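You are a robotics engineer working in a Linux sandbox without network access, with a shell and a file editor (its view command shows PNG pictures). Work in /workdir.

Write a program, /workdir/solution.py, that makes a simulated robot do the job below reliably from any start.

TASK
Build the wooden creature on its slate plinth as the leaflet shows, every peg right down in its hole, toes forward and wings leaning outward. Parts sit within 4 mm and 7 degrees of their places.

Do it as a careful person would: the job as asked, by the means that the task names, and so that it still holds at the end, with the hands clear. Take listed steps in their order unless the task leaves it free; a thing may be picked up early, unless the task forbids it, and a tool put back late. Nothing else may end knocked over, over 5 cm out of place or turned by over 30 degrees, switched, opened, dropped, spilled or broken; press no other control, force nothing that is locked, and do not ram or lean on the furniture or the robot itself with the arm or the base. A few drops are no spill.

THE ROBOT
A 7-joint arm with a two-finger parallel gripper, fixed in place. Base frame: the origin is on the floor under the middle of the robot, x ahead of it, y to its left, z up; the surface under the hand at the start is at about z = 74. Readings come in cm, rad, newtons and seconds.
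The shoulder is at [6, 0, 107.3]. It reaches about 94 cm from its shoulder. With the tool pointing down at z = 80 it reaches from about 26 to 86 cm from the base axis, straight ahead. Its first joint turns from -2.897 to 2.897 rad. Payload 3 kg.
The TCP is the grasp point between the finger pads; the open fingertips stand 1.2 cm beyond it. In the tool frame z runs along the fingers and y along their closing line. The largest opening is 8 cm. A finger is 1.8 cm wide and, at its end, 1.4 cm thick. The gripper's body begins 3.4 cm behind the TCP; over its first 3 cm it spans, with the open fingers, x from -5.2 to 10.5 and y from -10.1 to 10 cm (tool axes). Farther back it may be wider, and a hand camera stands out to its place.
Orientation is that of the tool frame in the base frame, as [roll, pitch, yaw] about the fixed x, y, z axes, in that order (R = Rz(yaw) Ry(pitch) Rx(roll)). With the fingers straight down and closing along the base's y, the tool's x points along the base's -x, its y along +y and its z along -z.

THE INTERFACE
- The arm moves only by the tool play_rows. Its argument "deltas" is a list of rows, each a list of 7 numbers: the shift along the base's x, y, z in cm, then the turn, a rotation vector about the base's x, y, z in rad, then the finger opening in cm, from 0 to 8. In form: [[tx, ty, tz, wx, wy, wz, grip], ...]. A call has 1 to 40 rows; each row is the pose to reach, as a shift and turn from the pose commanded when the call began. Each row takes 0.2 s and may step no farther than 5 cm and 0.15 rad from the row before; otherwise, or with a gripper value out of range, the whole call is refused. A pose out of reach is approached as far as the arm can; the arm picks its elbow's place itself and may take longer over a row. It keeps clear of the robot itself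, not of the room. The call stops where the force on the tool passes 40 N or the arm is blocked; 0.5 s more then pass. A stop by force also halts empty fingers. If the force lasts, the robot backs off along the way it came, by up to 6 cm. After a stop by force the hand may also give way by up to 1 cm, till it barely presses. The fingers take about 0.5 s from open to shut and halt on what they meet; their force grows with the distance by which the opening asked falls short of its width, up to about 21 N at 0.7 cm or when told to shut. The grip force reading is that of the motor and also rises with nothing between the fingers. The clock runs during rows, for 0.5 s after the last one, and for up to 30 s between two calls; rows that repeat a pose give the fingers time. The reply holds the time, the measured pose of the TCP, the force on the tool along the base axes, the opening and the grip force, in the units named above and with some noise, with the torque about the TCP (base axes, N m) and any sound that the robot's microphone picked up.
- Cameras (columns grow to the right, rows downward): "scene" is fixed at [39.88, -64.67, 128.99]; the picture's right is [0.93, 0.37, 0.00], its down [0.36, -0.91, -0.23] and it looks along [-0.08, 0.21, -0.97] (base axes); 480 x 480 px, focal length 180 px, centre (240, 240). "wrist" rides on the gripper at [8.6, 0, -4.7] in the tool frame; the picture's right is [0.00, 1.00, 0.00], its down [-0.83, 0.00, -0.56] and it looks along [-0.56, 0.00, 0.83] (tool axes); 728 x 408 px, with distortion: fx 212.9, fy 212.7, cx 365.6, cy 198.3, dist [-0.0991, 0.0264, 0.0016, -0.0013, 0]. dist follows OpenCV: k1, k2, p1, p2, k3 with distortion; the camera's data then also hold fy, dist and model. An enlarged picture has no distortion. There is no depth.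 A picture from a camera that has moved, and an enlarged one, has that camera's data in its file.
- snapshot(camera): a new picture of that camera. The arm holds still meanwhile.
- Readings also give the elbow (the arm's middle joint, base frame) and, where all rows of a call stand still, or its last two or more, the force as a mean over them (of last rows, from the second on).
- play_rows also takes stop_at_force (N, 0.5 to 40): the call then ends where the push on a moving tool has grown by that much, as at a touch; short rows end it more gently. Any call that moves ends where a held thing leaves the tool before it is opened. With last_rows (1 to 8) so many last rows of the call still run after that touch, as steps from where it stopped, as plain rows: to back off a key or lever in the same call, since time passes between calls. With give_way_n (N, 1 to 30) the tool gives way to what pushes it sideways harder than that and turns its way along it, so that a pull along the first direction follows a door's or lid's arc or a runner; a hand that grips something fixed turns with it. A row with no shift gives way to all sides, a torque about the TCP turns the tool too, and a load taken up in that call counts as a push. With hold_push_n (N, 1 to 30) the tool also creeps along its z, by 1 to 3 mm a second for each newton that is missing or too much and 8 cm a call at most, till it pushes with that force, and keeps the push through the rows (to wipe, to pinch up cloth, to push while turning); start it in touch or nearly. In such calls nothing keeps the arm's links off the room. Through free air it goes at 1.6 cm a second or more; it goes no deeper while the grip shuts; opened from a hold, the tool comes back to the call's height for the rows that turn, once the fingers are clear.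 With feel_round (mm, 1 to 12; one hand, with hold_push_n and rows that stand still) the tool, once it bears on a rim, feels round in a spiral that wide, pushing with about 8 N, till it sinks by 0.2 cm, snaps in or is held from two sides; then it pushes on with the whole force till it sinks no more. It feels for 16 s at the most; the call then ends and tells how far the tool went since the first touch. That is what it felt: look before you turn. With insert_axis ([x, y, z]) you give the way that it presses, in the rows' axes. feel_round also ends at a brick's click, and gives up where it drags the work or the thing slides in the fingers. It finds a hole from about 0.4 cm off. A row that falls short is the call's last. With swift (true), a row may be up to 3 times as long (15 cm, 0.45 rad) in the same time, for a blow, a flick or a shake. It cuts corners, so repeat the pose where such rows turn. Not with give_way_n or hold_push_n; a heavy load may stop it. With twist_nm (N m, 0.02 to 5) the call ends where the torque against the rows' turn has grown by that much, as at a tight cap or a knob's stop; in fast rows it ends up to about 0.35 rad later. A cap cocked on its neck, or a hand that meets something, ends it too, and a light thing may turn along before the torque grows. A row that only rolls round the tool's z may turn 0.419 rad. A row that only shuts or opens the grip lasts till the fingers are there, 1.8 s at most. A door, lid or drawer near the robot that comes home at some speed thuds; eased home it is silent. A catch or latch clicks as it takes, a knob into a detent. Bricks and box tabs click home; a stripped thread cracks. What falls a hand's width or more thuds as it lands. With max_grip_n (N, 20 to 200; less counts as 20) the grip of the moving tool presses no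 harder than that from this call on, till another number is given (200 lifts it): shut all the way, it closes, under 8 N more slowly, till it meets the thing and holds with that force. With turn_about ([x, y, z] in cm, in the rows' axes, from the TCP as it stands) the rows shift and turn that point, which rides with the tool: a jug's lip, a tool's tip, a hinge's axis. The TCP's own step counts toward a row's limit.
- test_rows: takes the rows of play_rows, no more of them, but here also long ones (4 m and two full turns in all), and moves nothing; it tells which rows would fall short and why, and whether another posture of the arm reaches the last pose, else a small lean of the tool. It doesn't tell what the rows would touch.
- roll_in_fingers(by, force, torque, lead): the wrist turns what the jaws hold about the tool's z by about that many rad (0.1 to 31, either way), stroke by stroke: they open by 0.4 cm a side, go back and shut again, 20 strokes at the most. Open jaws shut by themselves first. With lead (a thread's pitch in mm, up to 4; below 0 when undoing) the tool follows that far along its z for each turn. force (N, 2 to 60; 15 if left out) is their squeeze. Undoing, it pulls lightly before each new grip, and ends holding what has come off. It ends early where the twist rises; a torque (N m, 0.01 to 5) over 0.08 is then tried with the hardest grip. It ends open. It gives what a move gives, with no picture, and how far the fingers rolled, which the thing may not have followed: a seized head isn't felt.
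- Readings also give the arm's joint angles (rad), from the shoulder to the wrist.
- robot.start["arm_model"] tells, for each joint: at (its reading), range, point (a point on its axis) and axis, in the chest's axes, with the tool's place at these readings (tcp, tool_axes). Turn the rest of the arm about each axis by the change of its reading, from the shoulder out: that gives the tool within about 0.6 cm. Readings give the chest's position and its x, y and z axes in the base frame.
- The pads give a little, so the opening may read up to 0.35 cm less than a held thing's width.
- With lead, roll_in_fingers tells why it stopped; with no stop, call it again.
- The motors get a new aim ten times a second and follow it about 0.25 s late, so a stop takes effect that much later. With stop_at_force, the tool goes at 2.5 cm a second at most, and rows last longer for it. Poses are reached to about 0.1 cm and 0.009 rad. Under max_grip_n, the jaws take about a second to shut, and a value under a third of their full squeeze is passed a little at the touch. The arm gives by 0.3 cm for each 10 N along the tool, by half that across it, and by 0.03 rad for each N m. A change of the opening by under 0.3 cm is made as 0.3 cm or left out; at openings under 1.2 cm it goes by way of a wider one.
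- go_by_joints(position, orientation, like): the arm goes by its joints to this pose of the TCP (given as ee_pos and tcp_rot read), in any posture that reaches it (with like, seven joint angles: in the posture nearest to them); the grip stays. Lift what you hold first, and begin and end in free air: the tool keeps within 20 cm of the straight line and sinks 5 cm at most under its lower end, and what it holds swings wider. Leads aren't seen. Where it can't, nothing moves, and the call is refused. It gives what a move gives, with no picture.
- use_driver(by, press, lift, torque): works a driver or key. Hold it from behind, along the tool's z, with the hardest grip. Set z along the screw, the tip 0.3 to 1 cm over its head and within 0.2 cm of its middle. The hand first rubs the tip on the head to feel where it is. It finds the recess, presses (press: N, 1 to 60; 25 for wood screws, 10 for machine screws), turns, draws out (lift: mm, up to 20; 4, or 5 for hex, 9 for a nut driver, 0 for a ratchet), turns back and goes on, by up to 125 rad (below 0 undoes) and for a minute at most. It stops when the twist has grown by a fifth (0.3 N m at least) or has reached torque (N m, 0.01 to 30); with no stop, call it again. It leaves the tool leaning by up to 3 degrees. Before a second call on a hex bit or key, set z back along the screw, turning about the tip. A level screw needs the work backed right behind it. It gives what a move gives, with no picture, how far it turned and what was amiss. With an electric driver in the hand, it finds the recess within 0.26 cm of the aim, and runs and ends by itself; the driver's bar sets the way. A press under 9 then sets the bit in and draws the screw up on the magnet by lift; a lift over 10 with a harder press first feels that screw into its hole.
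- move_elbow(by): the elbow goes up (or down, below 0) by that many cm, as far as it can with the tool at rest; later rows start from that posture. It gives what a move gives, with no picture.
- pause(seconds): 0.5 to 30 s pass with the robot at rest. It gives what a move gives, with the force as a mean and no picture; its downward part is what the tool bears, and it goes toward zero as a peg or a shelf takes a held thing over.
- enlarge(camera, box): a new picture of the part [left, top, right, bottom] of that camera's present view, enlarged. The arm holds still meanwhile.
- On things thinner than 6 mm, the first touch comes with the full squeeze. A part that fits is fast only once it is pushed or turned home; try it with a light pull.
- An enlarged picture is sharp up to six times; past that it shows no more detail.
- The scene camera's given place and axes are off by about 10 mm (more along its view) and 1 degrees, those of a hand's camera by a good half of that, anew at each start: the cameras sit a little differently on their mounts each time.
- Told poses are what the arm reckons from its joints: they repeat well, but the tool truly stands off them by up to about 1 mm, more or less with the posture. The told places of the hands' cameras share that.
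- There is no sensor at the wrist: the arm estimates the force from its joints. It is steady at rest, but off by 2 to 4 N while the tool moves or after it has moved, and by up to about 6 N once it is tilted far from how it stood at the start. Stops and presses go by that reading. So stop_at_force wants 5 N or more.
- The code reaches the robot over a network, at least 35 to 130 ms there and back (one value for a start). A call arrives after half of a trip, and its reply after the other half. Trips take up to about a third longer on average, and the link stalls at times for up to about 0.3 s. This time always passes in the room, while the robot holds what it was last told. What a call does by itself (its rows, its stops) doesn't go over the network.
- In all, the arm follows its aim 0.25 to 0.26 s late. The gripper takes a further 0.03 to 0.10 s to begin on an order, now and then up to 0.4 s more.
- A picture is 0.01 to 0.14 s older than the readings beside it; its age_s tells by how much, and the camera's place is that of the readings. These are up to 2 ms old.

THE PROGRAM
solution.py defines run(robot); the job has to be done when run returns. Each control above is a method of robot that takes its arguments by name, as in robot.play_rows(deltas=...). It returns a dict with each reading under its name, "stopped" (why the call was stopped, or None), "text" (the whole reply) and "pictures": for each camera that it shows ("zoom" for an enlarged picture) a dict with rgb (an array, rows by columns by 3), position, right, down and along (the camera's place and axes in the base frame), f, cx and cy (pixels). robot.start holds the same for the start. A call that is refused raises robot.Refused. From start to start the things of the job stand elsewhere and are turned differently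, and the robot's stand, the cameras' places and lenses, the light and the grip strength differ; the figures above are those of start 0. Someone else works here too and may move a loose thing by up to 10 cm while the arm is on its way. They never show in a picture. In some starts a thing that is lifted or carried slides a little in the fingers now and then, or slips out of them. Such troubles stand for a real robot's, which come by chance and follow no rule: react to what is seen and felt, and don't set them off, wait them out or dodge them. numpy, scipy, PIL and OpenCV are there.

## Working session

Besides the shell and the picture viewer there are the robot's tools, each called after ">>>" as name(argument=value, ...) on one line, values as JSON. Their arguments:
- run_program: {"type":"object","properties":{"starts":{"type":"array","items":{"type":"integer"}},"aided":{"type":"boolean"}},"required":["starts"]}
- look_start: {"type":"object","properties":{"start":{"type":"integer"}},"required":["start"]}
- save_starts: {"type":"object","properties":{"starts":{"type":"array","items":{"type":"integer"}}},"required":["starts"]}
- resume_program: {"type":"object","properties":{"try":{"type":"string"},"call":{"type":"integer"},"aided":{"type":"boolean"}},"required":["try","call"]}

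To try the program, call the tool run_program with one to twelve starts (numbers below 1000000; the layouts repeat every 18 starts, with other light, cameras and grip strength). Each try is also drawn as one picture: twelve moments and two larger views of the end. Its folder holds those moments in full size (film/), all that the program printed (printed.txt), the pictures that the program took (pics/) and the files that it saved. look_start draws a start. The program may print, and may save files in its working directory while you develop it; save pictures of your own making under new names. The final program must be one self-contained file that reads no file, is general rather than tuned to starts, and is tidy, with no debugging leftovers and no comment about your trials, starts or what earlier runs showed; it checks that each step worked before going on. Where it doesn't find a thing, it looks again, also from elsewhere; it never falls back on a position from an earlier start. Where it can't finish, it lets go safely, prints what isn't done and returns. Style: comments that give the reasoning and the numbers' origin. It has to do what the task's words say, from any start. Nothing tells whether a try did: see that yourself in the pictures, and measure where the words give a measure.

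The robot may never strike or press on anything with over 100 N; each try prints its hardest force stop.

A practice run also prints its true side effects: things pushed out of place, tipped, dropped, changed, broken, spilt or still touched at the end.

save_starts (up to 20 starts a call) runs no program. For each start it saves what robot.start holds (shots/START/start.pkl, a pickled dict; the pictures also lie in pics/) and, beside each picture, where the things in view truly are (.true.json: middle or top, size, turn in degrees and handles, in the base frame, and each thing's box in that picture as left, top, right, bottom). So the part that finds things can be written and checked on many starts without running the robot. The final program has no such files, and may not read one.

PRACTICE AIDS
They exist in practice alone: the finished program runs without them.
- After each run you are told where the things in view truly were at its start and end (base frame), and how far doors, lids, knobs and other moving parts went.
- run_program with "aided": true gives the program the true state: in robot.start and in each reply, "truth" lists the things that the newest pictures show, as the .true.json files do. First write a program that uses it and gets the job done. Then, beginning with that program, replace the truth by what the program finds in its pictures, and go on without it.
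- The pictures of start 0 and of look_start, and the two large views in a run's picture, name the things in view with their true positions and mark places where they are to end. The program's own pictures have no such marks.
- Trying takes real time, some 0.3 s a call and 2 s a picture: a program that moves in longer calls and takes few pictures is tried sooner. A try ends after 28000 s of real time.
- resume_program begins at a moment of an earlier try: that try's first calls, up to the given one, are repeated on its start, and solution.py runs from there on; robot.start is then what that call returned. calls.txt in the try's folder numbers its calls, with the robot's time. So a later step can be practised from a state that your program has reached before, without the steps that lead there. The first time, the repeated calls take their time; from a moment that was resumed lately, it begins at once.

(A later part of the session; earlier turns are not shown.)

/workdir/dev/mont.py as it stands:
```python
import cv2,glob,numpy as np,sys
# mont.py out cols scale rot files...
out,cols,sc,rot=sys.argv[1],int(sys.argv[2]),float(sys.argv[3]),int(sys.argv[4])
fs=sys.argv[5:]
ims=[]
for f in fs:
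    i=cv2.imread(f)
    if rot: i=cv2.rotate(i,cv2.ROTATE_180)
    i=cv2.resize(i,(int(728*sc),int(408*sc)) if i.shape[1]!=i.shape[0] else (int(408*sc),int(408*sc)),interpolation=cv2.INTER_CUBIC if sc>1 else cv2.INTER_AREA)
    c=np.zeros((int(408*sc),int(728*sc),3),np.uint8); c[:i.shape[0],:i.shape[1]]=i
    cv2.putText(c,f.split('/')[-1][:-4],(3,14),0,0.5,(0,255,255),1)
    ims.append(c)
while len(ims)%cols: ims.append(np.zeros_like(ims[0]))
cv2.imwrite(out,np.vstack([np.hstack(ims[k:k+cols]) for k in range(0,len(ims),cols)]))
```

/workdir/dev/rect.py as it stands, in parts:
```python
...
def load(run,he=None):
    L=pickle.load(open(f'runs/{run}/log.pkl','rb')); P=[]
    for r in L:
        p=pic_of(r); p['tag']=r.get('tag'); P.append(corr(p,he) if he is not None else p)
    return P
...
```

```bash
cd /workdir; cat dev/lib.py; sed -n 1,260p dev/src/30_vision.py
```

```text
import sys,glob,pickle
sys.path.insert(0,'/workdir/dev')
def src(*pre):
    g={"OFFLINE":1}
    for f in sorted(glob.glob('/workdir/dev/src/*.py')):
        if not pre or f.split('/')[-1][:2] in pre: exec(compile(open(f).read(),f,'exec'),g)
    return {k:v for k,v in g.items() if not k.startswith('__')}
import numpy as np, cv2
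np.set_printoptions(suppress=True,linewidth=200,precision=3)
from rect import tile
def pics(run):
    L=pickle.load(open(f'/workdir/runs/{run}/log.pkl','rb')); P=[]
    for r in L:
        p=list(r['pictures'].values())[0]; p['tag']=r.get('tag'); p['q']=r.get('q'); P.append(p)
    return P
def overlay(G,view,items,reach=.1,sc=1.5,crop=True,pad=25):
    im=np.clip(cv2.resize(view.rgb,None,fx=sc,fy=sc)*1.3,0,255).astype('u1')[...,::-1].copy(); U=[]
    for shape,T in items:
        k,at,found,n,w=G['match_edges'](view,shape,T,reach); u=view.project(G['carry'](T,at))[0]; U.append(u)
        for a,b,ww in zip(u,found,w):
            ok=ww>.3 and np.linalg.norm(a-b)*view.project(T[:3,3])[1]/view.f<.06
            cv2.circle(im,tuple(((a+.5)*sc*16-8).astype(int)),20,(0,255,0) if ok else (0,0,255),-1,cv2.LINE_AA,4)
    U=np.vstack(U)
    if crop and len(U):
        a=np.maximum((U.min(0)*sc-pad).astype(int),0); b=(U.max(0)*sc+pad).astype(int); im=im[a[1]:b[1],a[0]:b[0]]
    return im
def sheet(ims,h=300,W=1700,out='/workdir/dev/t.png'):
    rows=[[]];w=0
    for i in ims:
        s=min(h/i.shape[0],2*h/i.shape[1]); i=cv2.resize(i,None,fx=s,fy=s,interpolation=cv2.INTER_AREA); c=np.zeros((h+1,i.shape[1]+2,3),'u1'); c[:i.shape[0],:i.shape[1]]=i[:h+1]
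        if w+c.shape[1]>W: rows.append([]); w=0
        rows[-1].append(c); w+=c.shape[1]
    cv2.imwrite(out,tile([np.hstack(r) for r in rows],1))
class Refused(Exception): pass
class Done(BaseException): pass
def unpack(rep):
    rep=dict(rep); rep['pictures']={k:dict(p,rgb=cv2.imdecode(p['rgb'],1)) for k,p in rep['pictures'].items()}; return rep
def rundir(n): a,b=str(n).split(':'); return glob.glob(f'/workdir/runs/{int(a):03d}_start{b}')[0]
class Replay:
    Refused=Refused
    def __init__(s,n,stop=None):
        s.log=load_rec(rundir(n)); s.start=unpack(s.log[0][2]); s.k=0; s.stop=stop
    def __getattr__(s,n):
        def f(**kw):
            s.k+=1
            if s.k>=len(s.log) or (s.stop and s.k>s.stop): raise Done()
            m,kw0,rep=s.log[s.k]
            if m!=n: print('DIVERGED at',s.k,n,m); raise Done()
            if isinstance(rep,str): raise Refused(rep)
            return unpack(rep)
        return f
class Mock:
    """perfect kinematics, pictures are the start's"""
    Refused=Refused
    def __init__(s,n,G):
        s.start=pickle.load(open(f'/workdir/shots/{n}/start.pkl','rb')); s.G=G; s.k=G['Kinematics'](s.start); s.r=dict(s.start); s.calls=0
        s.T=G['pose'](s.r['ee_pos'],G['Rotation'].from_euler('xyz',s.r['tcp_rot']).as_matrix()); s.q=np.array([s.r['joint angles']])
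    def rep(s):
        s.calls+=1; return dict(s.r,ee_pos=s.T[:3,3].tolist(),tcp_rot=s.G['Rotation'].from_matrix(s.T[:3,:3]).as_euler('xyz').tolist(),**{'joint angles':s.q[0].tolist()})
    def go(s,deltas):
        G=s.G; q=s.q; ok=True
        for d in deltas:
            T=G['pose'](s.T[:3,3]+d[:3],G['turn'](d[3:6])@s.T[:3,:3]); q,st=s.k.solve(T[None],q,10); ok&=bool(st[0])
        return T,q,ok
    def play_rows(s,deltas,**kw):
        assert 0<len(deltas)<=40
        P=[np.eye(4)]+[s.G['pose'](d[:3],s.G['turn'](d[3:6])) for d in deltas]
        for a,b in zip(P,P[1:]): d,w=s.G['apart'](a,b); assert d<=5 and w<=.15,(d,w)
        s.T,s.q,ok=s.go(deltas); s.r['opening']=deltas[-1][6]; return s.rep()
    def test_rows(s,deltas): s.calls+=1; return dict(text='ok' if s.go(deltas)[2] else 'would fall short')
    def go_by_joints(s,position,orientation,like):
        G=s.G; s.T=G['pose'](position,G['Rotation'].from_euler('xyz',orientation).as_matrix()); s.q=np.array([like]); print('by joints'); return s.rep()
    def move_elbow(s,by): s.q=s.k.solve(s.T[None],s.q,20,True)[0]; return s.rep()
    def enlarge(s,camera,box): s.calls+=1; return dict(pictures=dict(zoom=s.start['pictures']['wrist']))

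def truth(n):
    L=pickle.load(open('/workdir/dev/layouts.pkl','rb'))[int(str(n).split(':')[-1])%18]; return list(L.values())
def draw(G,view,things,sc=1,col=(255,255,255),im=None):
    if im is None: im=np.clip(cv2.resize(view.rgb,None,fx=sc,fy=sc)*1.3,0,255).astype('u1')[...,::-1].copy()
    for t in things:
        k,at,_=G['visible_edges'](view,t.shape,t.T); u=view.project(G['carry'](t.T,at))[0]
        for a in u: cv2.circle(im,tuple(((a+.5)*sc*16-8).astype(int)),9,col,-1,cv2.LINE_AA,4)
    return im
def report(G,shop,n):
    T=truth(n)
    for p in shop.parts:
        d,t=min(((np.linalg.norm(p.middle-t['centre']),t) for t in T),key=lambda x:x[0]); tilt=np.degrees(np.arccos(p.T[2,2]))
        bad=d>.35 or p.shape.name not in t['name'] or abs(tilt-t['tilt'])>5
        if bad or getattr(p,'score',1)<.6: print('  ',p.shape.name,p.middle.round(1),'score',round(getattr(p,'score',0),2),'|',t['name'],round(d,2),'tilt',round(tilt),t['tilt'],'BAD' if bad else '')
    print(n,'lacking',[s.name for s in shop.lacking(shop.parts)])
def mockshop(G,k):
    d=pickle.load(open(f'/workdir/dev/lay_{k}.pkl','rb')); W=G['Workshop']; w=W.__new__(W); w.arm=G['Arm'](Mock(k,G)); w.camera=G["Camera"](w.arm); w.parts=[]; w.shaken=False; w.set_board(d['board'])
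    S={s.name:s for s in G['KIT']}; w.parts=[G['Thing'](S[n],T,None if h is None else w.holders[h]) for n,T,h in d['parts']]; return w
def at_call(G,n,call):
    """Builder with the last snapshot before the call and the arm as at the call"""
    d=rundir(n); L=load_rec(d); S=pickle.load(open(d+'/states.pkl','rb')); c=max(k for k in S if k<call); s=S[c]
    R=Replay.__new__(Replay); R.log=L; R.start=start_of(n); R.k=call; R.stop=None
    W=G['Workshop']; w=W.__new__(W); w.arm=G['Arm'](R); w.camera=G["Camera"](w.arm); w.parts=[]; w.shaken=False; w.set_board(s['board']); w.plinth.T=s['plinth']
    w.camera.mount,w.camera.grey,w.camera.told=s['mount'],s['grey'],s['told']; N={x.name:x for x in G['KIT']}; seats=[x for st in G['STEPS'] for x in st]
    w.parts=[G['Thing'](N[p[0]],p[1]) for p in s['parts']]; T=w.things(); b=G['Builder'](w)
    for t,p in zip(w.parts,s['parts']):
        t.into,t.seat=None if p[2] is None else T[p[2]],None if p[3] is None else seats[p[3]]
        b.checked[t] = 3 if p[4] is True else int(p[4])
    if not L: return b
    nm,kw,r=next(x for x in L[call::-1] if not isinstance(x[2],str) and x[2].get('ee_pos') is not None and x[0]!='test_rows')
    w.arm.note(r); w.arm.grip=kw['deltas'][-1][6] if 'deltas' in kw else r['opening']
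    return b

def load_rec(d,first=False):
    L=[]
    for name in glob.glob(d+'/rec.pkl')+sorted(glob.glob(d+'/rec_*.pkl')):
        f=open(name,'rb')
        while True:
            try: x=pickle.load(f)
            except Exception: break
            if isinstance(x,list): return x
            L.append(x)
            if first: return L
    return L
def start_of(n):
    L=load_rec(rundir(n),True)
    return unpack(L[0][2]) if L else pickle.load(open(f"/workdir/shots/{str(n).split(':')[1]}/start.pkl",'rb'))


# ---------------------------------------------------------------------------- pictures

def ramp(x, low, high):
    return np.clip((x - low) / (high - low), 0, 1)


def tint(rgb):
    """Redness, blueness and lightness of colours that are scaled so that the grey mat reads 100."""
    r, g, b = np.moveaxis(np.log(np.maximum(rgb, 0) + 10), -1, 0)
    return r - g, b - g, (r + g + b) / 3 - np.log(110)


def likeness(colour, rgb):
    """From 0 to 1, how much pixels look like a paint. The ramps lie between the paints' measured tints."""
    red, blue, light = tint(rgb)
    if colour == "teal":
        return ramp(-red, 0.2, 0.45)
    if colour == "purple":
        return ramp(blue, 0.15, 0.35) * ramp(red, 0.03, 0.15)
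    if colour == "yellow":
        return ramp(-blue, 0.6, 0.85) * ramp(-red, -0.42, -0.3)
    if colour == "orange":
        return ramp(red - blue, 0.95, 1.25) * ramp(red, 0.3, 0.42) * ramp(-blue - 0.7 * red, 0.0, 0.2)
    if colour == "red":
        return ramp(red, 0.65, 0.9)
    if colour in ("peg", "holder"):
        return ramp(red - blue, 0.15, 0.35) * ramp(-red, -0.9, -0.7) * ramp(-blue, 0.0, 0.1)
    if colour == "cream":
        return ramp(red - blue, 0.05, 0.14) * ramp(-red, -0.3, -0.2) * ramp(-blue, 0.0, 0.06)
    if colour == "grey":
        return ramp(-np.hypot(red, blue), -0.22, -0.1)
    return np.ones_like(light)


class View:
    """A picture as an ideal pinhole camera would have taken it, and that camera's pose."""

    def __init__(self, picture, mount=np.eye(4), grey=(130, 130, 130), blockers=()):
        self.f, self.centre = picture["f"], np.array([picture["cx"], picture["cy"]]) - 0.5
        self.raw = picture["rgb"]
        if picture.get("dist") is not None:
            lens = np.array([[self.f, 0, self.centre[0]], [0, picture["fy"], self.centre[1]], [0, 0, 1]])
            ideal = lens.copy()
            ideal[1, 1] = self.f
            self.raw = cv2.undistort(self.raw, lens, np.asarray(picture["dist"], float), None, ideal)
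        self.size = np.array(self.raw.shape[1::-1])
        axes = Rotation.from_matrix(np.c_[picture["right"], picture["down"], picture["along"]]).as_matrix()
        self.told = pose(picture["position"], axes)
        self.T = self.told @ mount
        self.blockers = list(blockers)      # the gripper, and what it holds
        self.balance(grey)

    def balance(self, grey):
        """Scales the colours by the mat's. Red and green that bright light has clipped get at least cream's share."""
        blurred = cv2.GaussianBlur(self.raw.astype(np.float32), (0, 0), 0.7)
        self.rgb, self.masks = blurred * (100 / np.float32(grey)), {}
        for channel, over_next in ((1, 1.17), (0, 1.07)):
            lost = np.maximum(over_next * self.rgb[..., channel + 1] - self.rgb[..., channel], 0)
            self.rgb[..., channel] += lost * ramp(blurred[..., channel], 244, 250)

    def project(self, points, T=None):
        """Pixels and depths."""
        T = self.T if T is None else T
        local = (points - T[:3, 3]) @ T[:3, :3]
        depth = np.maximum(local[..., 2], 0.5)
        return self.centre + self.f * local[..., :2] / depth[..., None], depth

    def on_level(self, pixels, z):
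        ray = np.insert((np.asarray(pixels) - self.centre) / self.f, 2, 1, axis=-1) @ self.T[:3, :3].T
        return self.T[:3, 3] + ray * ((z - self.T[2, 3]) / np.minimum(ray[..., 2:], -1e-3))

    def shows(self, pixels, border=2):
        return np.all((pixels > border) & (pixels < self.size - 1 - border), axis=-1)

    def sample(self, pixels, image=None):
        pixels = pixels.astype(np.float32)
        return cv2.remap(self.rgb if image is None else image, pixels[..., 0], pixels[..., 1],
                         cv2.INTER_LINEAR, borderMode=cv2.BORDER_REPLICATE)

    def mask(self, colour):
        if colour not in self.masks:
            like = likeness(colour, self.rgb)
            if colour == "cream":
                # Its hue is nearly the table's, only less red by about 0.05; it holds more blue than what is around it.
                size, rgb = int(2.2 * self.f / (self.T[2, 3] - TABLE)) | 1, cv2.GaussianBlur(self.rgb, (0, 0), 1)
                red, wooden = tint(rgb)[0], like > 0.9
                if wooden.mean() > 0.2:
                    like *= ramp(max(np.median(red[wooden]), 0.13) - red, 0.005, 0.035)
                bluer = cv2.morphologyEx(np.log(rgb[..., 2] + 10), cv2.MORPH_TOPHAT, np.ones((size, size)))
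                like *= ramp(bluer, 0.07, 0.17)
            self.masks[colour] = like.astype(np.float32)
        return self.masks[colour]

    def paint(self, shape):
        return self.mask(shape.colour) + (self.mask("orange") if shape is TAIL else 0)

    def outlines(self, shape, T):
        """The outlines of the shape's colours in the picture, the far ones first."""
        seen = sorted(((*self.project(carry(T, corners)), colour) for corners, colour in shape.patches),
                      key=lambda patch: -patch[1].mean())
        return [(cv2.convexHull(pixels.astype(np.float32))[:, 0], colour) for pixels, _, colour in seen]

    def covered(self, things, margin=0, bare=True):
        """The pixels that these things take up; without bare, only those with the things' main paint."""
        image = np.zeros(self.raw.shape[:2], np.uint8)
        for thing in things:
            for outline, colour in self.outlines(thing.shape, thing.T):
                cv2.fillConvexPoly(image, np.round(outline).astype(np.int32),
                                   int(bare or colour not in ("peg", "pale")))
        return cv2.dilate(image, np.ones((2 * margin + 1,) * 2)) > 0


# ---------------------------------------------------------------------------- fitting models to edges

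def in_the_way(view, shape, T, others):
    """Those of the other things that may hide a part of the shape."""
    eye, middle = view.T[:3, 3], carry(T, shape.middle)
    sight = middle - eye
    return [other for other in [*view.blockers, *others] if np.linalg.norm(
        other.middle - eye - sight * np.clip((other.middle - eye) @ sight / (sight @ sight), 0, 1)
    ) < shape.radius + other.shape.radius]


def visible_edges(view, shape, T, others=()):
    """The edge samples that the view should show: their numbers, their places, and the way outward."""
    s = shape.samples
    eye = carry(inverse(T), view.T[:3, 3])
    sight = unit(eye - s["at"])
    f1, f2 = (s["n1"] * sight).sum(1), (s["n2"] * sight).sum(1)
    outline = s["kind"] == Shape.OUTLINE
    k = np.flatnonzero(np.where(outline, f1 * f2 < 0, f1 > 0.2) & (np.abs((s["along"] * sight).sum(1)) < 0.95))
    k = k[view.shows(view.project(carry(T, s["at"][k]))[0], 6)]
    k = k[~shape.hides(eye, s["at"][k])]
    n1, n2, kind = s["n1"][k], s["n2"][k], s["kind"][k, None]
    out = unit(np.cross(s["along"][k], sight[k]))
    out *= np.sign((out * np.where(kind == Shape.OUTLINE, n1 + n2, n2)).sum(1))[:, None]
    # A rounded edge stands back from the sharp one by its radius times this.
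    back = ((n1 + n2) * out).sum(1) / np.maximum(1 + (n1 * n2).sum(1), 0.3) - 1
    at = s["at"][k] - out * (s["rounding"][k] * np.maximum(back, 0))[:, None]
    clear = np.ones(len(k), bool)
    for other in in_the_way(view, shape, T, others):
        into = inverse(other.T)
        clear &= ~other.shape.hides(carry(into, view.T[:3, 3]), carry(into @ T, at + 0.3 * sight[k]), -0.03)
    return k[clear], at[clear], out[clear]


def in_sight(view, shape, T, others):
    """Whether the view should show enough of the shape's edges (4 cm of them) to judge by."""
    return len(visible_edges(view, shape, T, others)[0]) > 26


def match_edges(view, shape, T, reach, others=()):
    """Searches across each visible edge, up to reach cm either way, for its image.

    Gives the samples' numbers and own places, the pixels found, the search directions and weights.
    """
    k, at, out = visible_edges(view, shape, T, others)
    if len(k) == 0:
        return k, at, np.zeros((0, 2)), np.zeros((0, 2)), np.zeros(0)
    s = shape.samples
    u, depth = view.project(carry(T, at))
    along = unit(view.project(carry(T, at + 0.01 * s["along"][k]))[0] - u)
    normal = np.c_[along[:, 1], -along[:, 0]]
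    normal *= np.sign((normal * (view.project(carry(T, at + 0.01 * out))[0] - u)).sum(1))[:, None]
    span = max(reach * view.f / np.median(depth), 1.5)
    step = max(0.75, span / 16)
    half = int(np.ceil(span / step))
    offsets = np.arange(-half - 4, half + 5) * step
    line = u[:, None] + offsets[None, :, None] * normal[:, None]
    rgb = sum(view.sample(line + t * along[:, None]) for t in (-1.5, 0, 1.5)) / 3
    red, blue, light = tint(rgb)

    def jump(x, d):
        return x[:, 4 + d:x.shape[1] - 4 + d] - x[:, 4 - d:x.shape[1] - 4 - d]

    kind, colour = s["kind"][k, None], s["colour"][k]
    # Shadows change lightness alone, so along outlines a change of hue counts for more.
    strength = np.where(kind == Shape.RIM, np.maximum(-jump(light, 2), 0),
                        np.sqrt(jump(red, 2) ** 2 + jump(blue, 2) ** 2 + 0.3 * jump(light, 2) ** 2))
    like = np.ones(light.shape)
    for c in set(colour):
        like[colour == c] = likeness(c, rgb[colour == c])
    painted = (colour != "any")[:, None] & (kind != Shape.RIM)
    fits = np.where(painted, (0.1 + 0.9 * like[:, :-8]) * (1 - 0.65 * like[:, 8:]), 0.5)
    score = strength / (strength + 0.12) * fits
    best = (score * np.exp(-0.4 * (offsets[4:-4] / span) ** 2) * (1 + 0.1 * np.log(strength + 0.01))).argmax(1)
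    # Blur mixes the two sides' colours, so the edge lies at the centre of the change in plain RGB.
    rows = np.arange(len(k))[:, None]
    near = rgb[rows, best[:, None] + np.arange(9)]
    slope = np.maximum((np.diff(near, axis=1) * unit(near[:, 6] - near[:, 2])[:, None]).sum(2), 0) ** 2
    slope *= np.exp(-0.5 * ((np.arange(8) - 3.5) / 2.5) ** 2)
    found = offsets[best + 4] + step * (slope @ (np.arange(8) - 3.5)) / (slope.sum(1) + 1e-6)
    return k, at, u + found[:, None] * normal, normal, ramp(score[rows[:, 0], best], 0.05, 0.3)


def fit(shape, T, views, others=(), reaches=(0.5, 0.3, 0.15, 0.1), spread=(1, 1, 1, 0.3, 0.3, 0.3), prior=None,
        frame=None, floor=None):
    """Moves a model until its edges lie on those of the views; gives its pose and the share that agrees.

    spread says how far it may be from the prior pose: shifts of the frame's origin and turns about
    it, in the frame's axes (if left out, the model's middle with the base's axes). floor gives the
    height under points, for a thing that lies loose.
    """
    prior = T if prior is None else prior
    frame = pose(carry(prior, shape.middle)) if frame is None else frame
    axes, pivot = frame[:3, :3], carry(inverse(prior), frame[:3, 3])
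    stiffness = 1 / np.square(spread)
    agree = 0.0
    for reach in reaches:
        matches = [(v, *match_edges(v, shape, T, reach, others)[1:]) for v in views]
        if sum(len(m[1]) for m in matches) < 10:
            return T, 0.0
        for _ in range(5):
            rows, errors, weights, pixels = [], [], [], []
            for view, at, found, normal, weight in matches:
                X = carry(T, at)
                u, depth = view.project(X)
                g = np.c_[normal, -(normal * (u - view.centre)).sum(1) / view.f] @ view.T[:3, :3].T
                rows.append(np.c_[g @ axes, np.cross(X - carry(T, pivot), g) @ axes])
                errors.append((normal * (found - u)).sum(1) * depth / view.f)
                weights.append(weight)
                pixels.append(depth / view.f)
            J, e, w = np.vstack(rows), np.concatenate(errors), np.concatenate(weights)
            # Neighbouring samples share their errors, so each counts as good to 0.7 mm only.
            robust = w / (1 + (e / max(0.3 * reach, 0.03)) ** 2) ** 2 / 0.07 ** 2
            gone = np.r_[(carry(T, pivot) - frame[:3, 3]) @ axes, turn_vector(T[:3, :3] @ prior[:3, :3].T) @ axes]
            normal_matrix = J.T @ (robust[:, None] * J) + np.diag(stiffness)
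            pull = J.T @ (robust * e) - stiffness * gone
            if floor:
                X = carry(T, shape.corners)
                gaps = X[:, 2] - floor(X)
                low = gaps < gaps.min() + 0.05
                row = np.r_[axes[2], np.cross(X[low].mean(0) - carry(T, pivot), EZ) @ axes]
                weight = 300 / (1 + (max(gaps.min(), 0) / 0.3) ** 2) ** 2      # it may lie on something else
                normal_matrix, pull = normal_matrix + weight * np.outer(row, row), pull - weight * gaps.min() * row
            x = np.linalg.solve(normal_matrix, pull)
            T = shifted(turned_about(T, turn(axes @ x[3:]), carry(T, pivot)), axes @ x[:3])
        agree = float(np.mean((w > 0.3) & (np.abs(e) < 0.045 + 0.5 * np.concatenate(pixels))))
    return T, agree


def paint_share(shape, T, views, others):
    """How well the shape's paint fills its outline (three quarters count as all) and ends there."""
    within, around = [], []
    for view in views:
        depth = view.project(carry(T, shape.middle))[1]
        near = [other for other in in_the_way(view, shape, T, others) if other.shape.name != "holder"]
        hidden = view.covered([other for other in near if view.project(other.middle)[1] < depth])
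        whole = [view.covered([Thing(shape, T), *near * beside], int(margin * view.f / depth) + 1)
                 for beside, margin in ((0, 0.7), (1, 0.1))]
        within.append(view.paint(shape)[view.covered([Thing(shape, T)], bare=False) & ~hidden])
        around.append(view.paint(shape)[whole[0] & ~whole[1]])
    within, around = (np.concatenate([*shares, [0]]).mean() for shares in (within, around))
    return min(1, within / (0.55 if shape is HORN else 0.75)) * (1 - around)


def outside(a, b):
    """For points all over one thing, about how far they lie outside the other."""
```

```bash
cd /workdir; awk '$4!="test_rows"{n++} n>=526 && n<=600 {print n, $0}' runs/054_start416/calls.txt | grep -v test_rows | tr '\n' ';' | cut -c1-2500; echo; cd runs/054_start416/pics; python /workdir/dev/mont.py /workdir/dev/t.png 3 0.78 0 539_zoom.png 548_zoom.png 551_zoom.png 560_zoom.png 563_zoom.png 568_zoom.png 571_zoom.png 575_zoom.png 578_zoom.png 583_zoom.png 596_zoom.png 600_zoom.png; for k in 548 551 560 563 568 571 575 578 583; do python -c "
import json;d=json.load(open('${k}_zoom.json'));print($k,d['position'],d['along'],d['f'])"; done
```

```text
526 683 975.5 s enlarge;527 685 977.2 s play_rows;528 686 978.1 s move_elbow;529 687 978.2 s enlarge;530 689 1003.3 s play_rows;531 690 1003.4 s enlarge;532 692 1005.7 s play_rows;533 693 1005.8 s enlarge;534 695 1008.7 s play_rows;535 696 1008.8 s enlarge;536 698 1011.8 s play_rows;537 699 1011.9 s enlarge;538 701 1014.8 s play_rows;539 702 1014.9 s enlarge;540 704 1017.2 s play_rows;541 705 1017.3 s enlarge;542 707 1019.8 s play_rows;543 708 1019.9 s enlarge;544 710 1025.7 s play_rows;545 711 1025.8 s enlarge;546 713 1028.5 s play_rows;547 714 1028.6 s enlarge;548 716 1030.3 s play_rows;549 717 1030.4 s enlarge;550 719 1052.4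 s play_rows;551 720 1052.5 s enlarge;552 722 1054.3 s play_rows;553 723 1054.4 s enlarge;554 725 1056.2 s play_rows;555 726 1056.3 s enlarge;556 728 1061.2 s play_rows;557 729 1061.3 s enlarge;558 731 1063.6 s play_rows;559 732 1064.5 s move_elbow;560 733 1064.6 s enlarge;561 735 1067.1 s play_rows;562 736 1068.0 s move_elbow;563 737 1068.1 s enlarge;564 739 1070.6 s play_rows;565 740 1071.5 s move_elbow;566 741 1071.6 s enlarge;567 743 1073.9 s play_rows;568 744 1074.0 s enlarge;569 746 1075.9 s play_rows;570 747 1076.0 s enlarge;571 749 1078.5 s play_rows;572 750 1079.7 s move_elbow;573 751 1079.8 s enlarge;574 753 1084.1 s play_rows;575 754 1085.0 s move_elbow;576 755 1085.2 s enlarge;577 757 1087.3 s play_rows;578 758 1087.5 s enlarge;579 760 1089.4 s play_rows;580 761 1089.5 s enlarge;581 763 1123.0 s play_rows;582 764 1123.1 s enlarge;583 766 1125.2 s play_rows;584 767 1125.3 s enlarge;585 769 1127.1 s play_rows;586 770 1127.2 s enlarge;587 772 1149.9 s play_rows;588 773 1150.0 s enlarge;589 775 1152.1 s play_rows;590 776 1152.2 s enlarge;591 778 1153.9 s play_rows;592 779 1154.0 s enlarge;593 781 1176.0 s play_rows;594 782 1176.1 s enlarge;595 784 1178.2 s play_rows;596 785 1178.3 s enlarge;597 787 1180.0 s play_rows;598 788 1180.1 s enlarge;599 790 1185.8 s play_rows;600 791 1186.0 s enlarge;

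548 [75.03, -8.91, 87.76] [-0.0007, 0.3205, -0.9473] 202.1
551 [58.47, -0.83, 97.93] [-0.0021, 0.3385, -0.941] 318.0
560 [58.7, -1.49, 95.69] [-0.0086, 0.3356, -0.942] 203.7
563 [58.55, -0.46, 98.45] [-0.0099, 0.2838, -0.9588] 322.7
568 [58.85, 1.15, 96.93] [-0.0105, 0.2787, -0.9603] 209.6
571 [59.06, 0.81, 98.49] [-0.0119, 0.2757, -0.9611] 322.4
575 [59.0, 1.24, 96.95] [-0.0032, 0.2789, -0.9603] 209.7
578 [59.02, 0.79, 98.51] [-0.0085, 0.2783, -0.9604] 323.0
583 [58.79, 1.24, 96.87] [-0.0105, 0.2842, -0.9588] 209.4
```

View /workdir/dev/t.png

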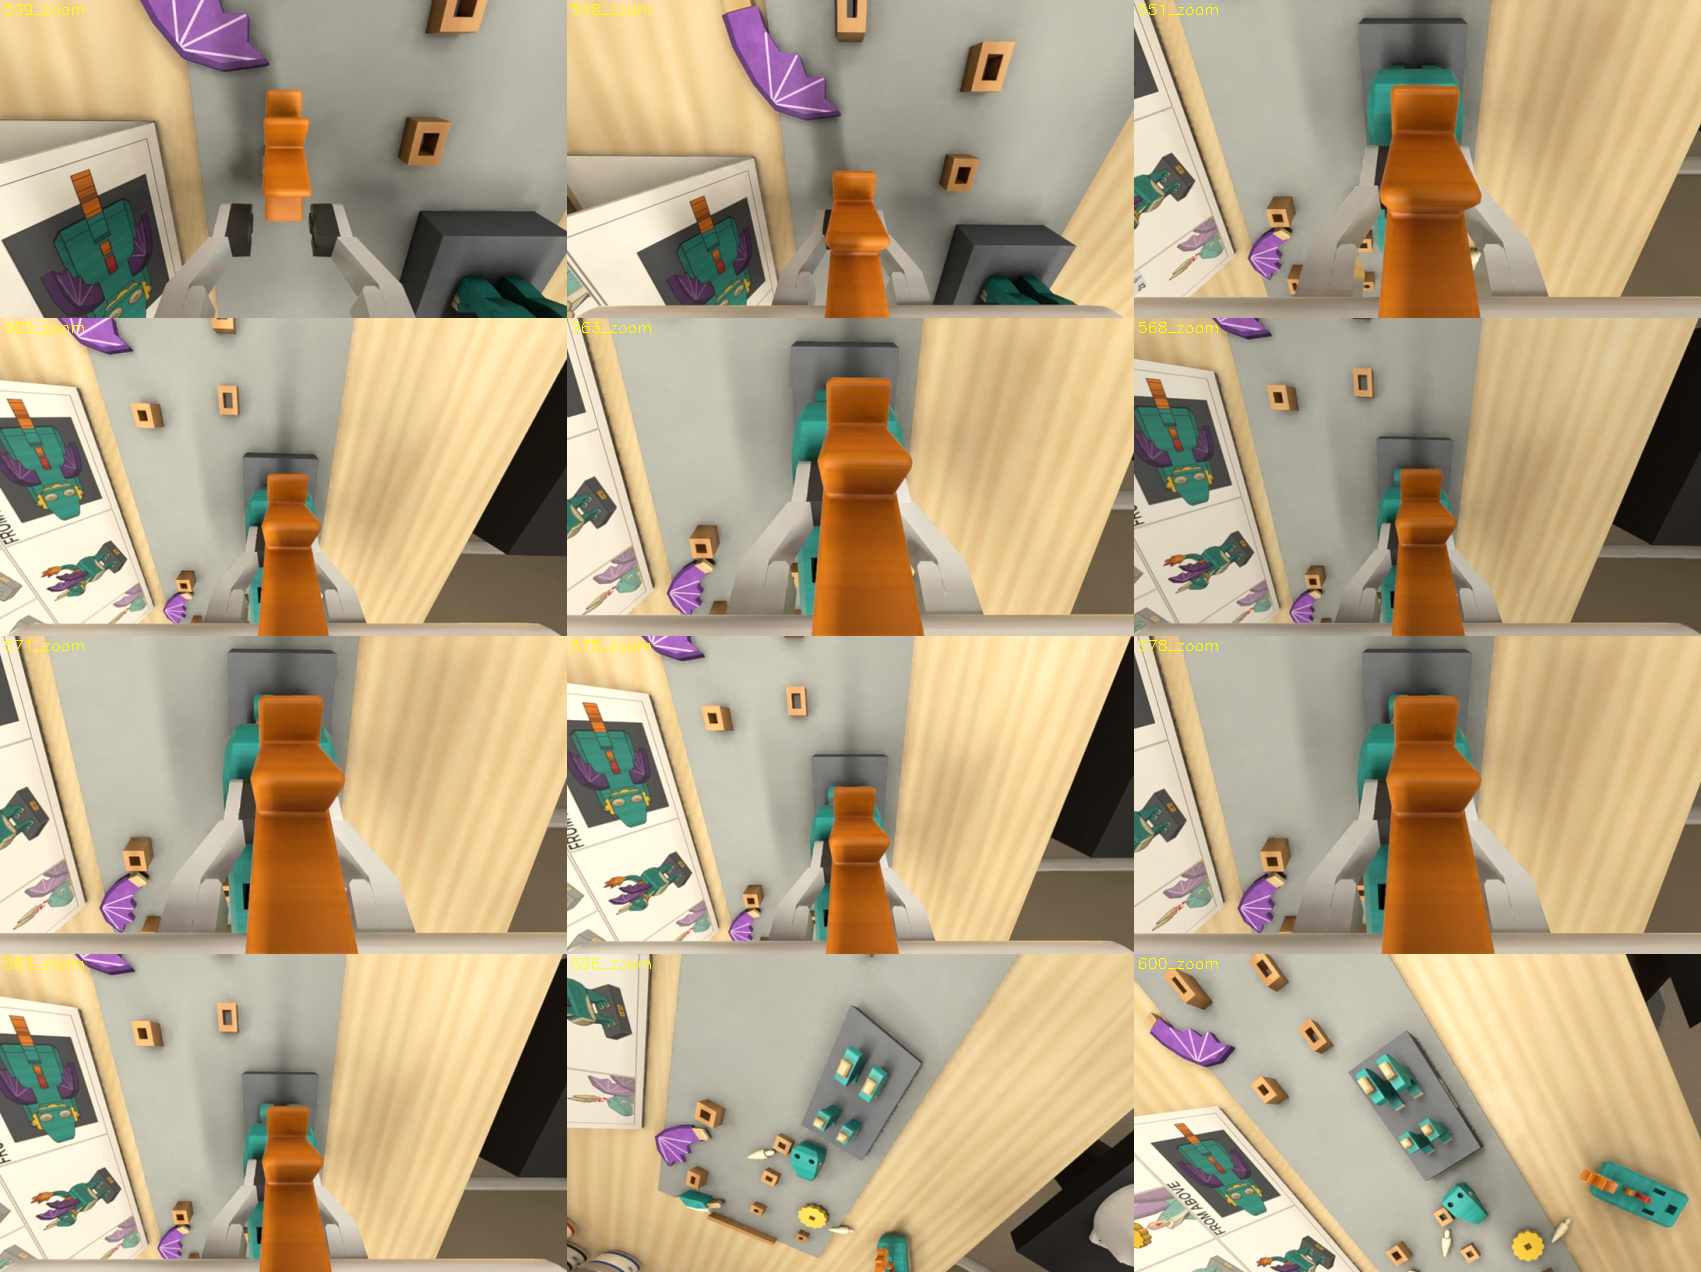

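```bash
cd /workdir; cat dev/src/70_routes.py; sed -n '/^def calibrate/,/^def /p' dev/src/30_vision.py; cat runs/054_start416/pics/551_zoom.json; ls runs/054_start416/pics | grep png | head -16 | tr '\n' ' '
```

```text
# ---------------------------------------------------------------------------- how a part gets to its seat

# A shove with one finger: the tool's start, end and opening, then the part's pose and the cost of taking it there.
Stroke = collections.namedtuple("Stroke", "cost start end opening T ease")


class Router:
    """Plans the moves of parts for the workshop as it stands."""

    def __init__(self, shop):
        self.shop, self.kinematics = shop, shop.arm.kinematics
        self.failed = []        # shapes, the grasps on them that have not worked, and whether the fingers got there

    def start(self, thing, heights, grasps=None):
        """The part where it is. A grasp costs more for each one like it that has failed."""
        here = Station(thing.shape, thing.T, heights, self.kinematics, grasps=grasps)
        for shape, on_part, touched in self.failed:
            if shape is thing.shape:
                off = inverse(thing.T @ on_part) @ here.tools
                same_pinch = (np.linalg.norm(off[:, :3, 3], axis=1) < 1.2) & (np.abs(off[:, 1, 1]) > 0.96)
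                same_attitude = (off[:, 1, 1] > 0.96) & (off[:, 2, 2] > 0.96)
                here.costs += 0.7 * touched * same_pinch + 0.7 * same_attitude
        return here

    def rough_start(self, thing, heights):
        grasps = rough_grasps(thing, heights)
        return grasps and self.start(thing, heights, grasps)

    def ease(self, thing, heights):
        """The cost of the best grasp of any kind on a part where it is."""
        def least(here):
            return (here.costs + here.grasps.costs).min() if here else np.inf

        firm = least(self.start(thing, heights))
        return firm if firm < 2 else min(firm, least(self.rough_start(thing, heights)))

    def holders(self, thing, heights):
        """The part in each free holder of its kind, either way round."""
        shape, taken = thing.shape, [other.into for other in self.shop.parts if other is not thing]
        turns = {HORN: 1, RUFF: 1, FRONT_LEG: 4}.get(shape, 2)
        others = Heights(self.shop.board, [other for other in self.shop.parts if other is not thing])
        places = [(holder, holder.T @ pose(R=turn(2 * np.pi * k / turns * EZ))) for holder in self.shop.holders
                  if shape in holder.takes and holder not in taken for k in range(turns)]
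        return [Station(shape, T, heights, self.kinematics, holder) for holder, T in places
                if others.room([T], shape.skin(0.4))[0] >= 0.5]

    def free_spot(self, thing, heights):
        """A place on the bare table, in easy reach, with as much room around it as may be."""
        x, y = np.meshgrid(np.arange(-36, 37.0, 2), np.arange(-18, 30.0, 2))
        spots = carry(self.shop.board, np.c_[x.ravel(), y.ravel(), 0 * x.ravel()])
        floor, room = self.shop.floor(spots), np.zeros(len(spots))
        for radius in np.arange(1, 15.0):
            rim = spots[:, None] + circle(radius, 0, n=24)
            rise = heights.top(rim, 3) - floor[:, None]
            # Under the part the top has to be level; farther out, things may be as high as the hand's underside.
            free = np.abs(rise) < 0.2 if radius < thing.shape.radius + 1.5 else rise < 0.35 * radius - 1
            room += free.all(1) & (room == radius - 1)
        away = np.abs(np.linalg.norm(spots[:, :2] - Kinematics.SHOULDER[:2], axis=1) - 50)
        best = np.argmax(room - 0.02 * away ** 2 - 0.02 * np.linalg.norm(spots - thing.middle, axis=1)
                         - 99 * ((room < thing.shape.radius + 1) | (floor > MAT)))
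        return np.r_[spots[best, :2], floor[best]]

    def laid(self, shape, down, spot, height, heights):
        """The part with its centre of mass so high over a spot, turned each of eight ways that there is room for."""
        turns = [turn((radial(spot) + yaw) * EZ) @ turn_onto(down, -EZ) for yaw in np.arange(8) * np.pi / 4]
        poses = [pose(spot + height * EZ - R @ shape.centre_of_mass, R) for R in turns]
        room = heights.room([shifted(T, 0.45 * EZ) for T in poses], shape.skin(0.4))
        return [Station(shape, T, heights, self.kinematics) for T, kept in zip(poses, room) if kept >= 0.5]

    def table(self, thing, heights):
        """The part on a free spot in each of its steady poses, and a wing also on top of the empty holders.

        Up there the fingers get far enough down its thin edges to lean over, as they must to stand it up.
        """
        shape, spot, stations = thing.shape, self.free_spot(thing, heights), []
        downs = shape.rests[:shape.steady]
        if shape in (*WINGS, RED_CREST, ORANGE_CREST, TAIL):        # these can't be turned over
            downs = [min(downs, key=lambda down: thing.T[2, :3] @ down)]
        if shape in WINGS:
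            face = unit(EY - (LEAN if shape is LEFT_WING else -LEAN) * EZ) * np.sign(downs[0][1])
            for holder in self.shop.holders:
                if holder.takes[0] in (FRONT_LEG, HIND_LEG, NECK, TAIL):
                    stations += self.laid(shape, face, holder.T[:3, 3], 0.3, heights)
        for down in downs:
            stations += self.laid(shape, down, spot, ((shape.corners - shape.centre_of_mass) @ down).max(), heights)
        return stations

    def rough_move(self, shape, here, onward, heights, best):
        """The cheapest move by a rough grasp to one of the stops with these onward costs, or else the best so far."""
        for stop in sorted(onward, key=onward.get) if here else ():
            # The grasp's flaws tell again when a peg is set in.
            rest = onward[stop] + bool(stop.into) * (here.grasps.costs + 0.3)
            before = here.costs + here.grasps.costs
            before[2.5 + before + rest >= best.cost] = np.inf
            if np.isfinite(before).any():
                there = Station(shape, shifted(stop.T, spare(shape, stop.into) * EZ), heights, self.kinematics,
                                stop.into, here.grasps, before, None if stop.into else 400)
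                best = cheapest([best, Move(here, there, rest)])
        return best

    def plan(self, thing, goal, bearer, heights, now=None, holders=True):
        """The first move of the part's cheapest way to the goal.

        With now, the heights as they are, the part is taken early, to wait at a stop until things stand as in heights.
        """
        shape, stops = thing.shape, []
        here, there = self.start(thing, now or heights), Station(shape, goal, heights, self.kinematics, bearer)
        best, none = Move(here, there, np.inf if now else 0), Move(here, there, np.inf)
        # A move costs 3 at the very least, so stops are worth working out only if the way so far is dear.
        for worth_trying, more in ((6.5, self.holders), (9, self.table)):
            if best.cost <= worth_trying:
                return best
            stops += more(thing, heights)
            onward = costs_onward(stops, there)
            first = {stop: cost for stop, cost in onward.items() if holders or not stop.into}
            best = cheapest([best] + [Move(here, stop, cost) for stop, cost in first.items()])
        lying = [stop for stop in stops if not stop.into]
        if lying and not any(np.isfinite(onward[stop]) for stop in lying):      # only rough grasps lead on from there
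            grasps = rough_grasps(Thing(shape, lying[0].T), heights)
            upright = {stop: onward[stop] for stop in stops if stop.into}
            for stop in lying if grasps else ():
                laid = self.start(Thing(shape, stop.T), heights, grasps)
                first[stop] = self.rough_move(shape, laid, upright, heights, none).cost
        return self.rough_move(shape, self.rough_start(thing, now or heights), first, heights, best)

    def in_the_way_of(self, thing):
        """A loose part whose removal makes the part easier to take, or at least comes nearer to that."""
        shop = self.shop
        near = sorted((other for other in shop.parts if other is not thing and not other.seat
                       and np.linalg.norm(other.middle - thing.middle) < 20),
                      key=lambda o: np.linalg.norm(o.middle - thing.middle))

        def without(some):
            left = [t for t in (shop.plinth, *shop.parts) if t not in (thing, *some)]
            return self.ease(thing, shop.furniture.plus(left))

        now, gone = without([]), near
        best = without(gone)
        if not best < now - 1:
            return None
        for other in near[::-1]:        # put back those that do no harm
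            if without([t for t in gone if t is not other]) < min(best + 0.5, now - 1):
                gone = [t for t in gone if t is not other]
        return min(gone, key=lambda other: self.ease(other, shop.heights(without=other)), default=None)

    def on_seat_of(self, thing, goal):
        """Another loose part that lies where this one is to go, as it may after a fall."""
        return next((other for other in self.shop.parts if other is not thing and not other.seat
                     and not Heights(self.shop.board, [other]).room([goal], thing.shape.skin(0.4))[0]), None)

    def finger_stands(self, thing):
        """Ways to stand a finger beside a part, the other one next to it or well away: poses, openings and its tips."""
        shop, skin, stands = self.shop, carry(thing.T, thing.shape.skin(0.4)), []
        grid = np.mgrid[-30:31, -30:31].reshape(2, -1).T * 0.3 + thing.middle[:2]
        grid = grid[np.abs(np.linalg.norm(grid[:, None] - skin[:, :2], axis=2).min(1) - 1.6) < 0.7]
        heights = shop.heights()
        for yaw, pitch, floor, (opening, aside) in itertools.product(
                np.arange(8) * np.pi / 4, (0, 0.3, -0.3, 0.55, -0.55), np.unique(shop.floor(skin)),
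                ((0, 0), (8, 4.7), (8, -4.7))):
            R = turn((heading(shop.board) + yaw) * EZ) @ turn(pitch * EY) @ DOWN
            if R[:, 2] @ level(radial(thing.middle)) > -0.05:
                tips, tools = np.insert(grid, 2, floor + 0.15, 1), np.tile(pose(R=R), (len(grid), 1, 1))
                tools[:, :3, 3] = tips - R @ (0, aside, PAD_Z[1]) + PAD_X * abs(R[2, 0]) * EZ
                stands += [(tools[k], opening, tips[k])
                           for k in np.flatnonzero(heights.gripper_room(tools, opening) > 0.1)]
        return stands

    def strokes(self, thing, around):
        """All the short, middling and long shoves that a finger can give a part, with a first guess at their costs."""
        stands, skin = self.finger_stands(thing), carry(thing.T, thing.shape.skin(0.4))
        if not stands:
            return
        tools, openings, tips = map(np.array, zip(*stands))
        places, place = np.unique(tips, axis=0, return_inverse=True)
        for way in map(level, np.arange(12) * np.pi / 6):
            ahead, aside, above = np.moveaxis((skin - places[:, None]) @ np.c_[way, np.cross(EZ, way), EZ], -1, 0)
            # The finger has to meet the part soon, with its middle, and well below the part's top.
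            ahead[(ahead < 0) | (np.abs(aside) > 0.6) | (above < 0.25) | (above > 2)] = np.inf
            gaps, points = (ahead.min(1) - 0.8)[place.ravel()], skin[ahead.argmin(1)][place.ravel()]
            cells = np.c_[np.floor(points[:, :2] / 2), tips[:, 2]]
            for cell in np.unique(cells[gaps < 1.5], axis=0):
                some = np.flatnonzero((cells == cell).all(1) & (gaps < 1.5))
                some = some[np.argsort(gaps[some])]
                course = list(pushed(thing, points[some].mean(0), way, tips[some[0], 2], around))
                for far, T in course:
                    ends = tools[some].copy()
                    ends[:, :3, 3] += np.outer(far + gaps[some], way)
                    free = around.gripper_room(ends, openings[some]) > 0
                    some, ends = some[free], ends[free]
                    if not len(some):
                        break
                    if far in (1.5, 3, course[-1][0]):
                        few = np.unique(ends[:, :3, 0].round(2), axis=0, return_index=True)[1]  # one of each attitude
                        costs = np.maximum(*(self.kinematics.reach(poses, around)[1]
                                             for poses in (tools[some[few]], ends[few]))) / 2
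                        k, moved = few[costs.argmin()], carry(T, thing.shape.skin(0.4))
                        crowded = np.mean(around.top(moved, -1) > moved[:, 2].min() + 0.3)
                        # From about 80 cm on, the finger no longer gets behind the part to fetch it back.
                        away = np.linalg.norm(moved.mean(0)[:2] - Kinematics.SHOULDER[:2])
                        yield Stroke(costs.min() + 3 * crowded + 0.1 * max(away - 70, 0) + 0.4 * max(away - 80, 0),
                                     tools[some[k]], ends[k], openings[some[k]], T, np.inf)

    def stroke(self, thing):
        """The shove that leaves a part easiest to take, or None."""
        around = self.shop.heights(without=thing)
        strokes = sorted((stroke for stroke in self.strokes(thing, around) if np.isfinite(stroke.cost)),
                         key=lambda s: s.cost)
        strokes = [stroke._replace(ease=min(self.ease(Thing(thing.shape, stroke.T), around), 10))
                   for stroke in strokes[:40]]
        self.dev_options = strokes  # DEV
        return min(strokes, key=lambda stroke: stroke.cost + stroke.ease, default=None)

    def first_of(self, seats, loose):
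        """Of the open seats of a step, as (shape, goal, bearer), the number of the one to fill first, and its part."""
        parts = [thing for thing in loose if any(thing.shape is shape for shape, _, _ in seats)]
        if len(parts) == len(seats) == 1:
            return 0, parts[0]
        heights, starts = self.shop.heights(), {}
        for thing in parts:
            around = self.shop.heights(without=thing)
            stops = self.holders(thing, around) if abs(thing.T[2, 2]) < 0.9 and thing.shape is not HORN else []
            starts[thing] = self.start(thing, around), stops, min(self.ease(thing, around), 10)

        def costs(seat, before):
            shape, goal, bearer = seat
            there = Station(shape, goal, heights.plus([Thing(*other[:2]) for other in before]), self.kinematics, bearer)
            by_table = 10 + 3 * min(there.costs.min(), 20)      # a rough guess, to tell the seats apart
            return {thing: min([Move(here, there).cost, by_table + ease]
                               + [Move(here, stop, rest).cost for stop, rest in costs_onward(stops, there).items()])
                    for thing, (here, stops, ease) in starts.items() if thing.shape is shape}

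        options = []
        for k, seat in enumerate(seats):
            second = costs(seats[1 - k], [seat]) if len(seats) == 2 else {}
            options += [(cost + min([c for other, c in second.items() if other is not thing], default=0), k, thing)
                        for thing, cost in costs(seat, []).items()]
        return min(options, key=lambda option: option[0])[1:]
def calibrate(views, plinth, mount):
    """The camera's true mount and the plinth's pose that together explain all views of the plinth.

    With each view comes the plinth's pose as fitted to it alone, in the camera's frame.
    """
    matches = [match_edges(view, PLINTH, view.T @ T, 0.1)[1:] for view, T in views]

    def unpack(x):
        return pose(x[:3], turn(x[3:6])), pose(x[6:9], turn(x[9] * EZ))

    def misfit(x, scale):
        mount, plinth = unpack(x)
        errors = []
        for (view, _), (at, found, normal, weight) in zip(views, matches):
            pixels, depth = view.project(carry(plinth, at), view.told @ mount)
            errors.append(((found - pixels) * normal).sum(1) * depth / view.f * weight)
        errors = np.concatenate(errors) / scale
        errors = scale * np.sign(errors) * np.sqrt(np.log1p(errors ** 2))       # stray matches count little
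        # Weak priors: the mount is off by about 6 mm and 0.6 degrees, and the plinth stands on the mat.
        return np.r_[errors, 0.1 * x[:3], 6 * x[3:6], 3 * (x[8] - MAT - PLINTH_HEIGHT)]

    x = np.r_[mount[:3, 3], turn_vector(mount[:3, :3]), plinth[:3, 3], heading(plinth)]
    for scale in (1.0, 0.25, 0.06):
        x = least_squares(misfit, x, args=[scale]).x
    return unpack(x)


def cut_out(view, images, spot, density, half):
{"position": [58.47, -0.83, 97.93], "right": [-1.0, 0.0054, 0.0042], "down": [0.0066, 0.941, 0.3385], "along": [-0.0021, 0.3385, -0.941], "f": 318.0, "cx": 355.1, "cy": 68.6, "age_s": 0.081}000_scene.png 000_wrist.png 005_zoom.png 009_zoom.png 013_zoom.png 016_zoom.png 020_zoom.png 023_zoom.png 029_zoom.png 032_zoom.png 036_zoom.png 040_zoom.png 044_zoom.png 049_zoom.png 052_zoom.png 056_zoom.png 
```

```bash
cd /workdir; grep -n "TAIL" dev/src/*.py | cut -c1-200; sed -n '/^class Station/,/^class Move/p' dev/src/40_planning.py | head -120
```

```text
dev/src/20_models.py:100:TAIL = part(
dev/src/20_models.py:134:    [(TAIL, BODY, (-4.65, 0, 5))],
dev/src/20_models.py:161:        ((TAIL,), (2.77, 2.18, 1.8), ((-13, -16.5),)),
dev/src/30_vision.py:97:        return self.mask(shape.colour) + (self.mask("orange") if shape is TAIL else 0)
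dev/src/60_workshop.py:5:    return 0.85 if shape in (BODY, HEAD, TAIL, RED_CREST, ORANGE_CREST) and T[2, 2] < 0.8 else 1.0
dev/src/70_routes.py:79:        if shape in (*WINGS, RED_CREST, ORANGE_CREST, TAIL):        # these can't be turned over
dev/src/70_routes.py:84:                if holder.takes[0] in (FRONT_LEG, HIND_LEG, NECK, TAIL):
class Station:
    """A pose of a part, where it is or is to be, with the cost of each grasp there."""

    def __init__(self, shape, T, heights, kinematics, into=None, grasps=None, before=0.0, most=None):
        """into is the thing that takes the part's peg here.

        Given what the grasps have cost before, only so many of the most promising are worked out.
        """
        grasps = grasps or firm_grasps(shape)
        self.T, self.into, self.grasps = T, into, grasps
        # A horn is round, so it can be taken, and set in, turned any way about its axis.
        spins = [pose(R=turn(EZ * a)) for a in np.arange(24 if shape is HORN and grasps.firm else 1) * np.pi / 12]
        tools = np.stack([T @ spin @ grasps.poses for spin in spins])
        tilt = np.arccos(np.clip(-tools[..., 2, 2], -1, 1))
        roll = np.abs(tools[..., 2, 1])
        costs = np.where((tilt < 1.6) & (roll < 0.55) & np.isfinite(before), 0.6 * tilt ** 2 + 2 * roll ** 2, np.inf)
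        costs[costs + before > np.sort(costs + before, None)[:most][-1]] = np.inf
        spin, grasp = np.nonzero(np.isfinite(costs))
        room = np.full(len(grasp), np.inf)
        for back in (0, 1.5, 4):
            free = room > 0
            backed = tools[spin[free], grasp[free]] @ pose((0, 0, -back))
            room[free] = np.minimum(room[free], heights.gripper_room(backed, grasps.widths[grasp[free]] + 2 * GAP))
        costs[spin, grasp] += np.where(room > 0, 0.1 / np.maximum(room, 0.01), np.inf)
        spin, grasp = np.nonzero(np.isfinite(costs))
        if len(grasp):
            # Grasps of one way are reached alike, but for the arm's last centimetres. The farthest stands for them all.
            far = np.linalg.norm(tools[spin, grasp, :3, 3] - Kinematics.SHOULDER, axis=1)
            spin, grasp, band = (values[np.argsort(-far)] for values in (spin, grasp, np.maximum(far, 80) // 0.4))
            _, first, same = np.unique(np.c_[spin, grasps.ways[grasp], band],
                                       axis=0, return_index=True, return_inverse=True)
            lowest = tools[spin[first], grasp[first]].copy()
            lowest[:, 2, 3] -= 0.3
            q, strain = kinematics.reach(lowest, heights)
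            # The hand has to get there and away again, with the part and without it.
            away = lowest @ pose((0, 0, -4))
            away[:, 2, 3] += 2
            q, there = kinematics.solve(away, q, 6)
            costs[spin, grasp] += ((strain + np.where(there, kinematics.strain(q, heights), np.inf)) / 2)[same.ravel()]
        self.tools, self.costs = tools[costs.argmin(0), np.arange(costs.shape[1])], costs.min(0)


class Move:
```

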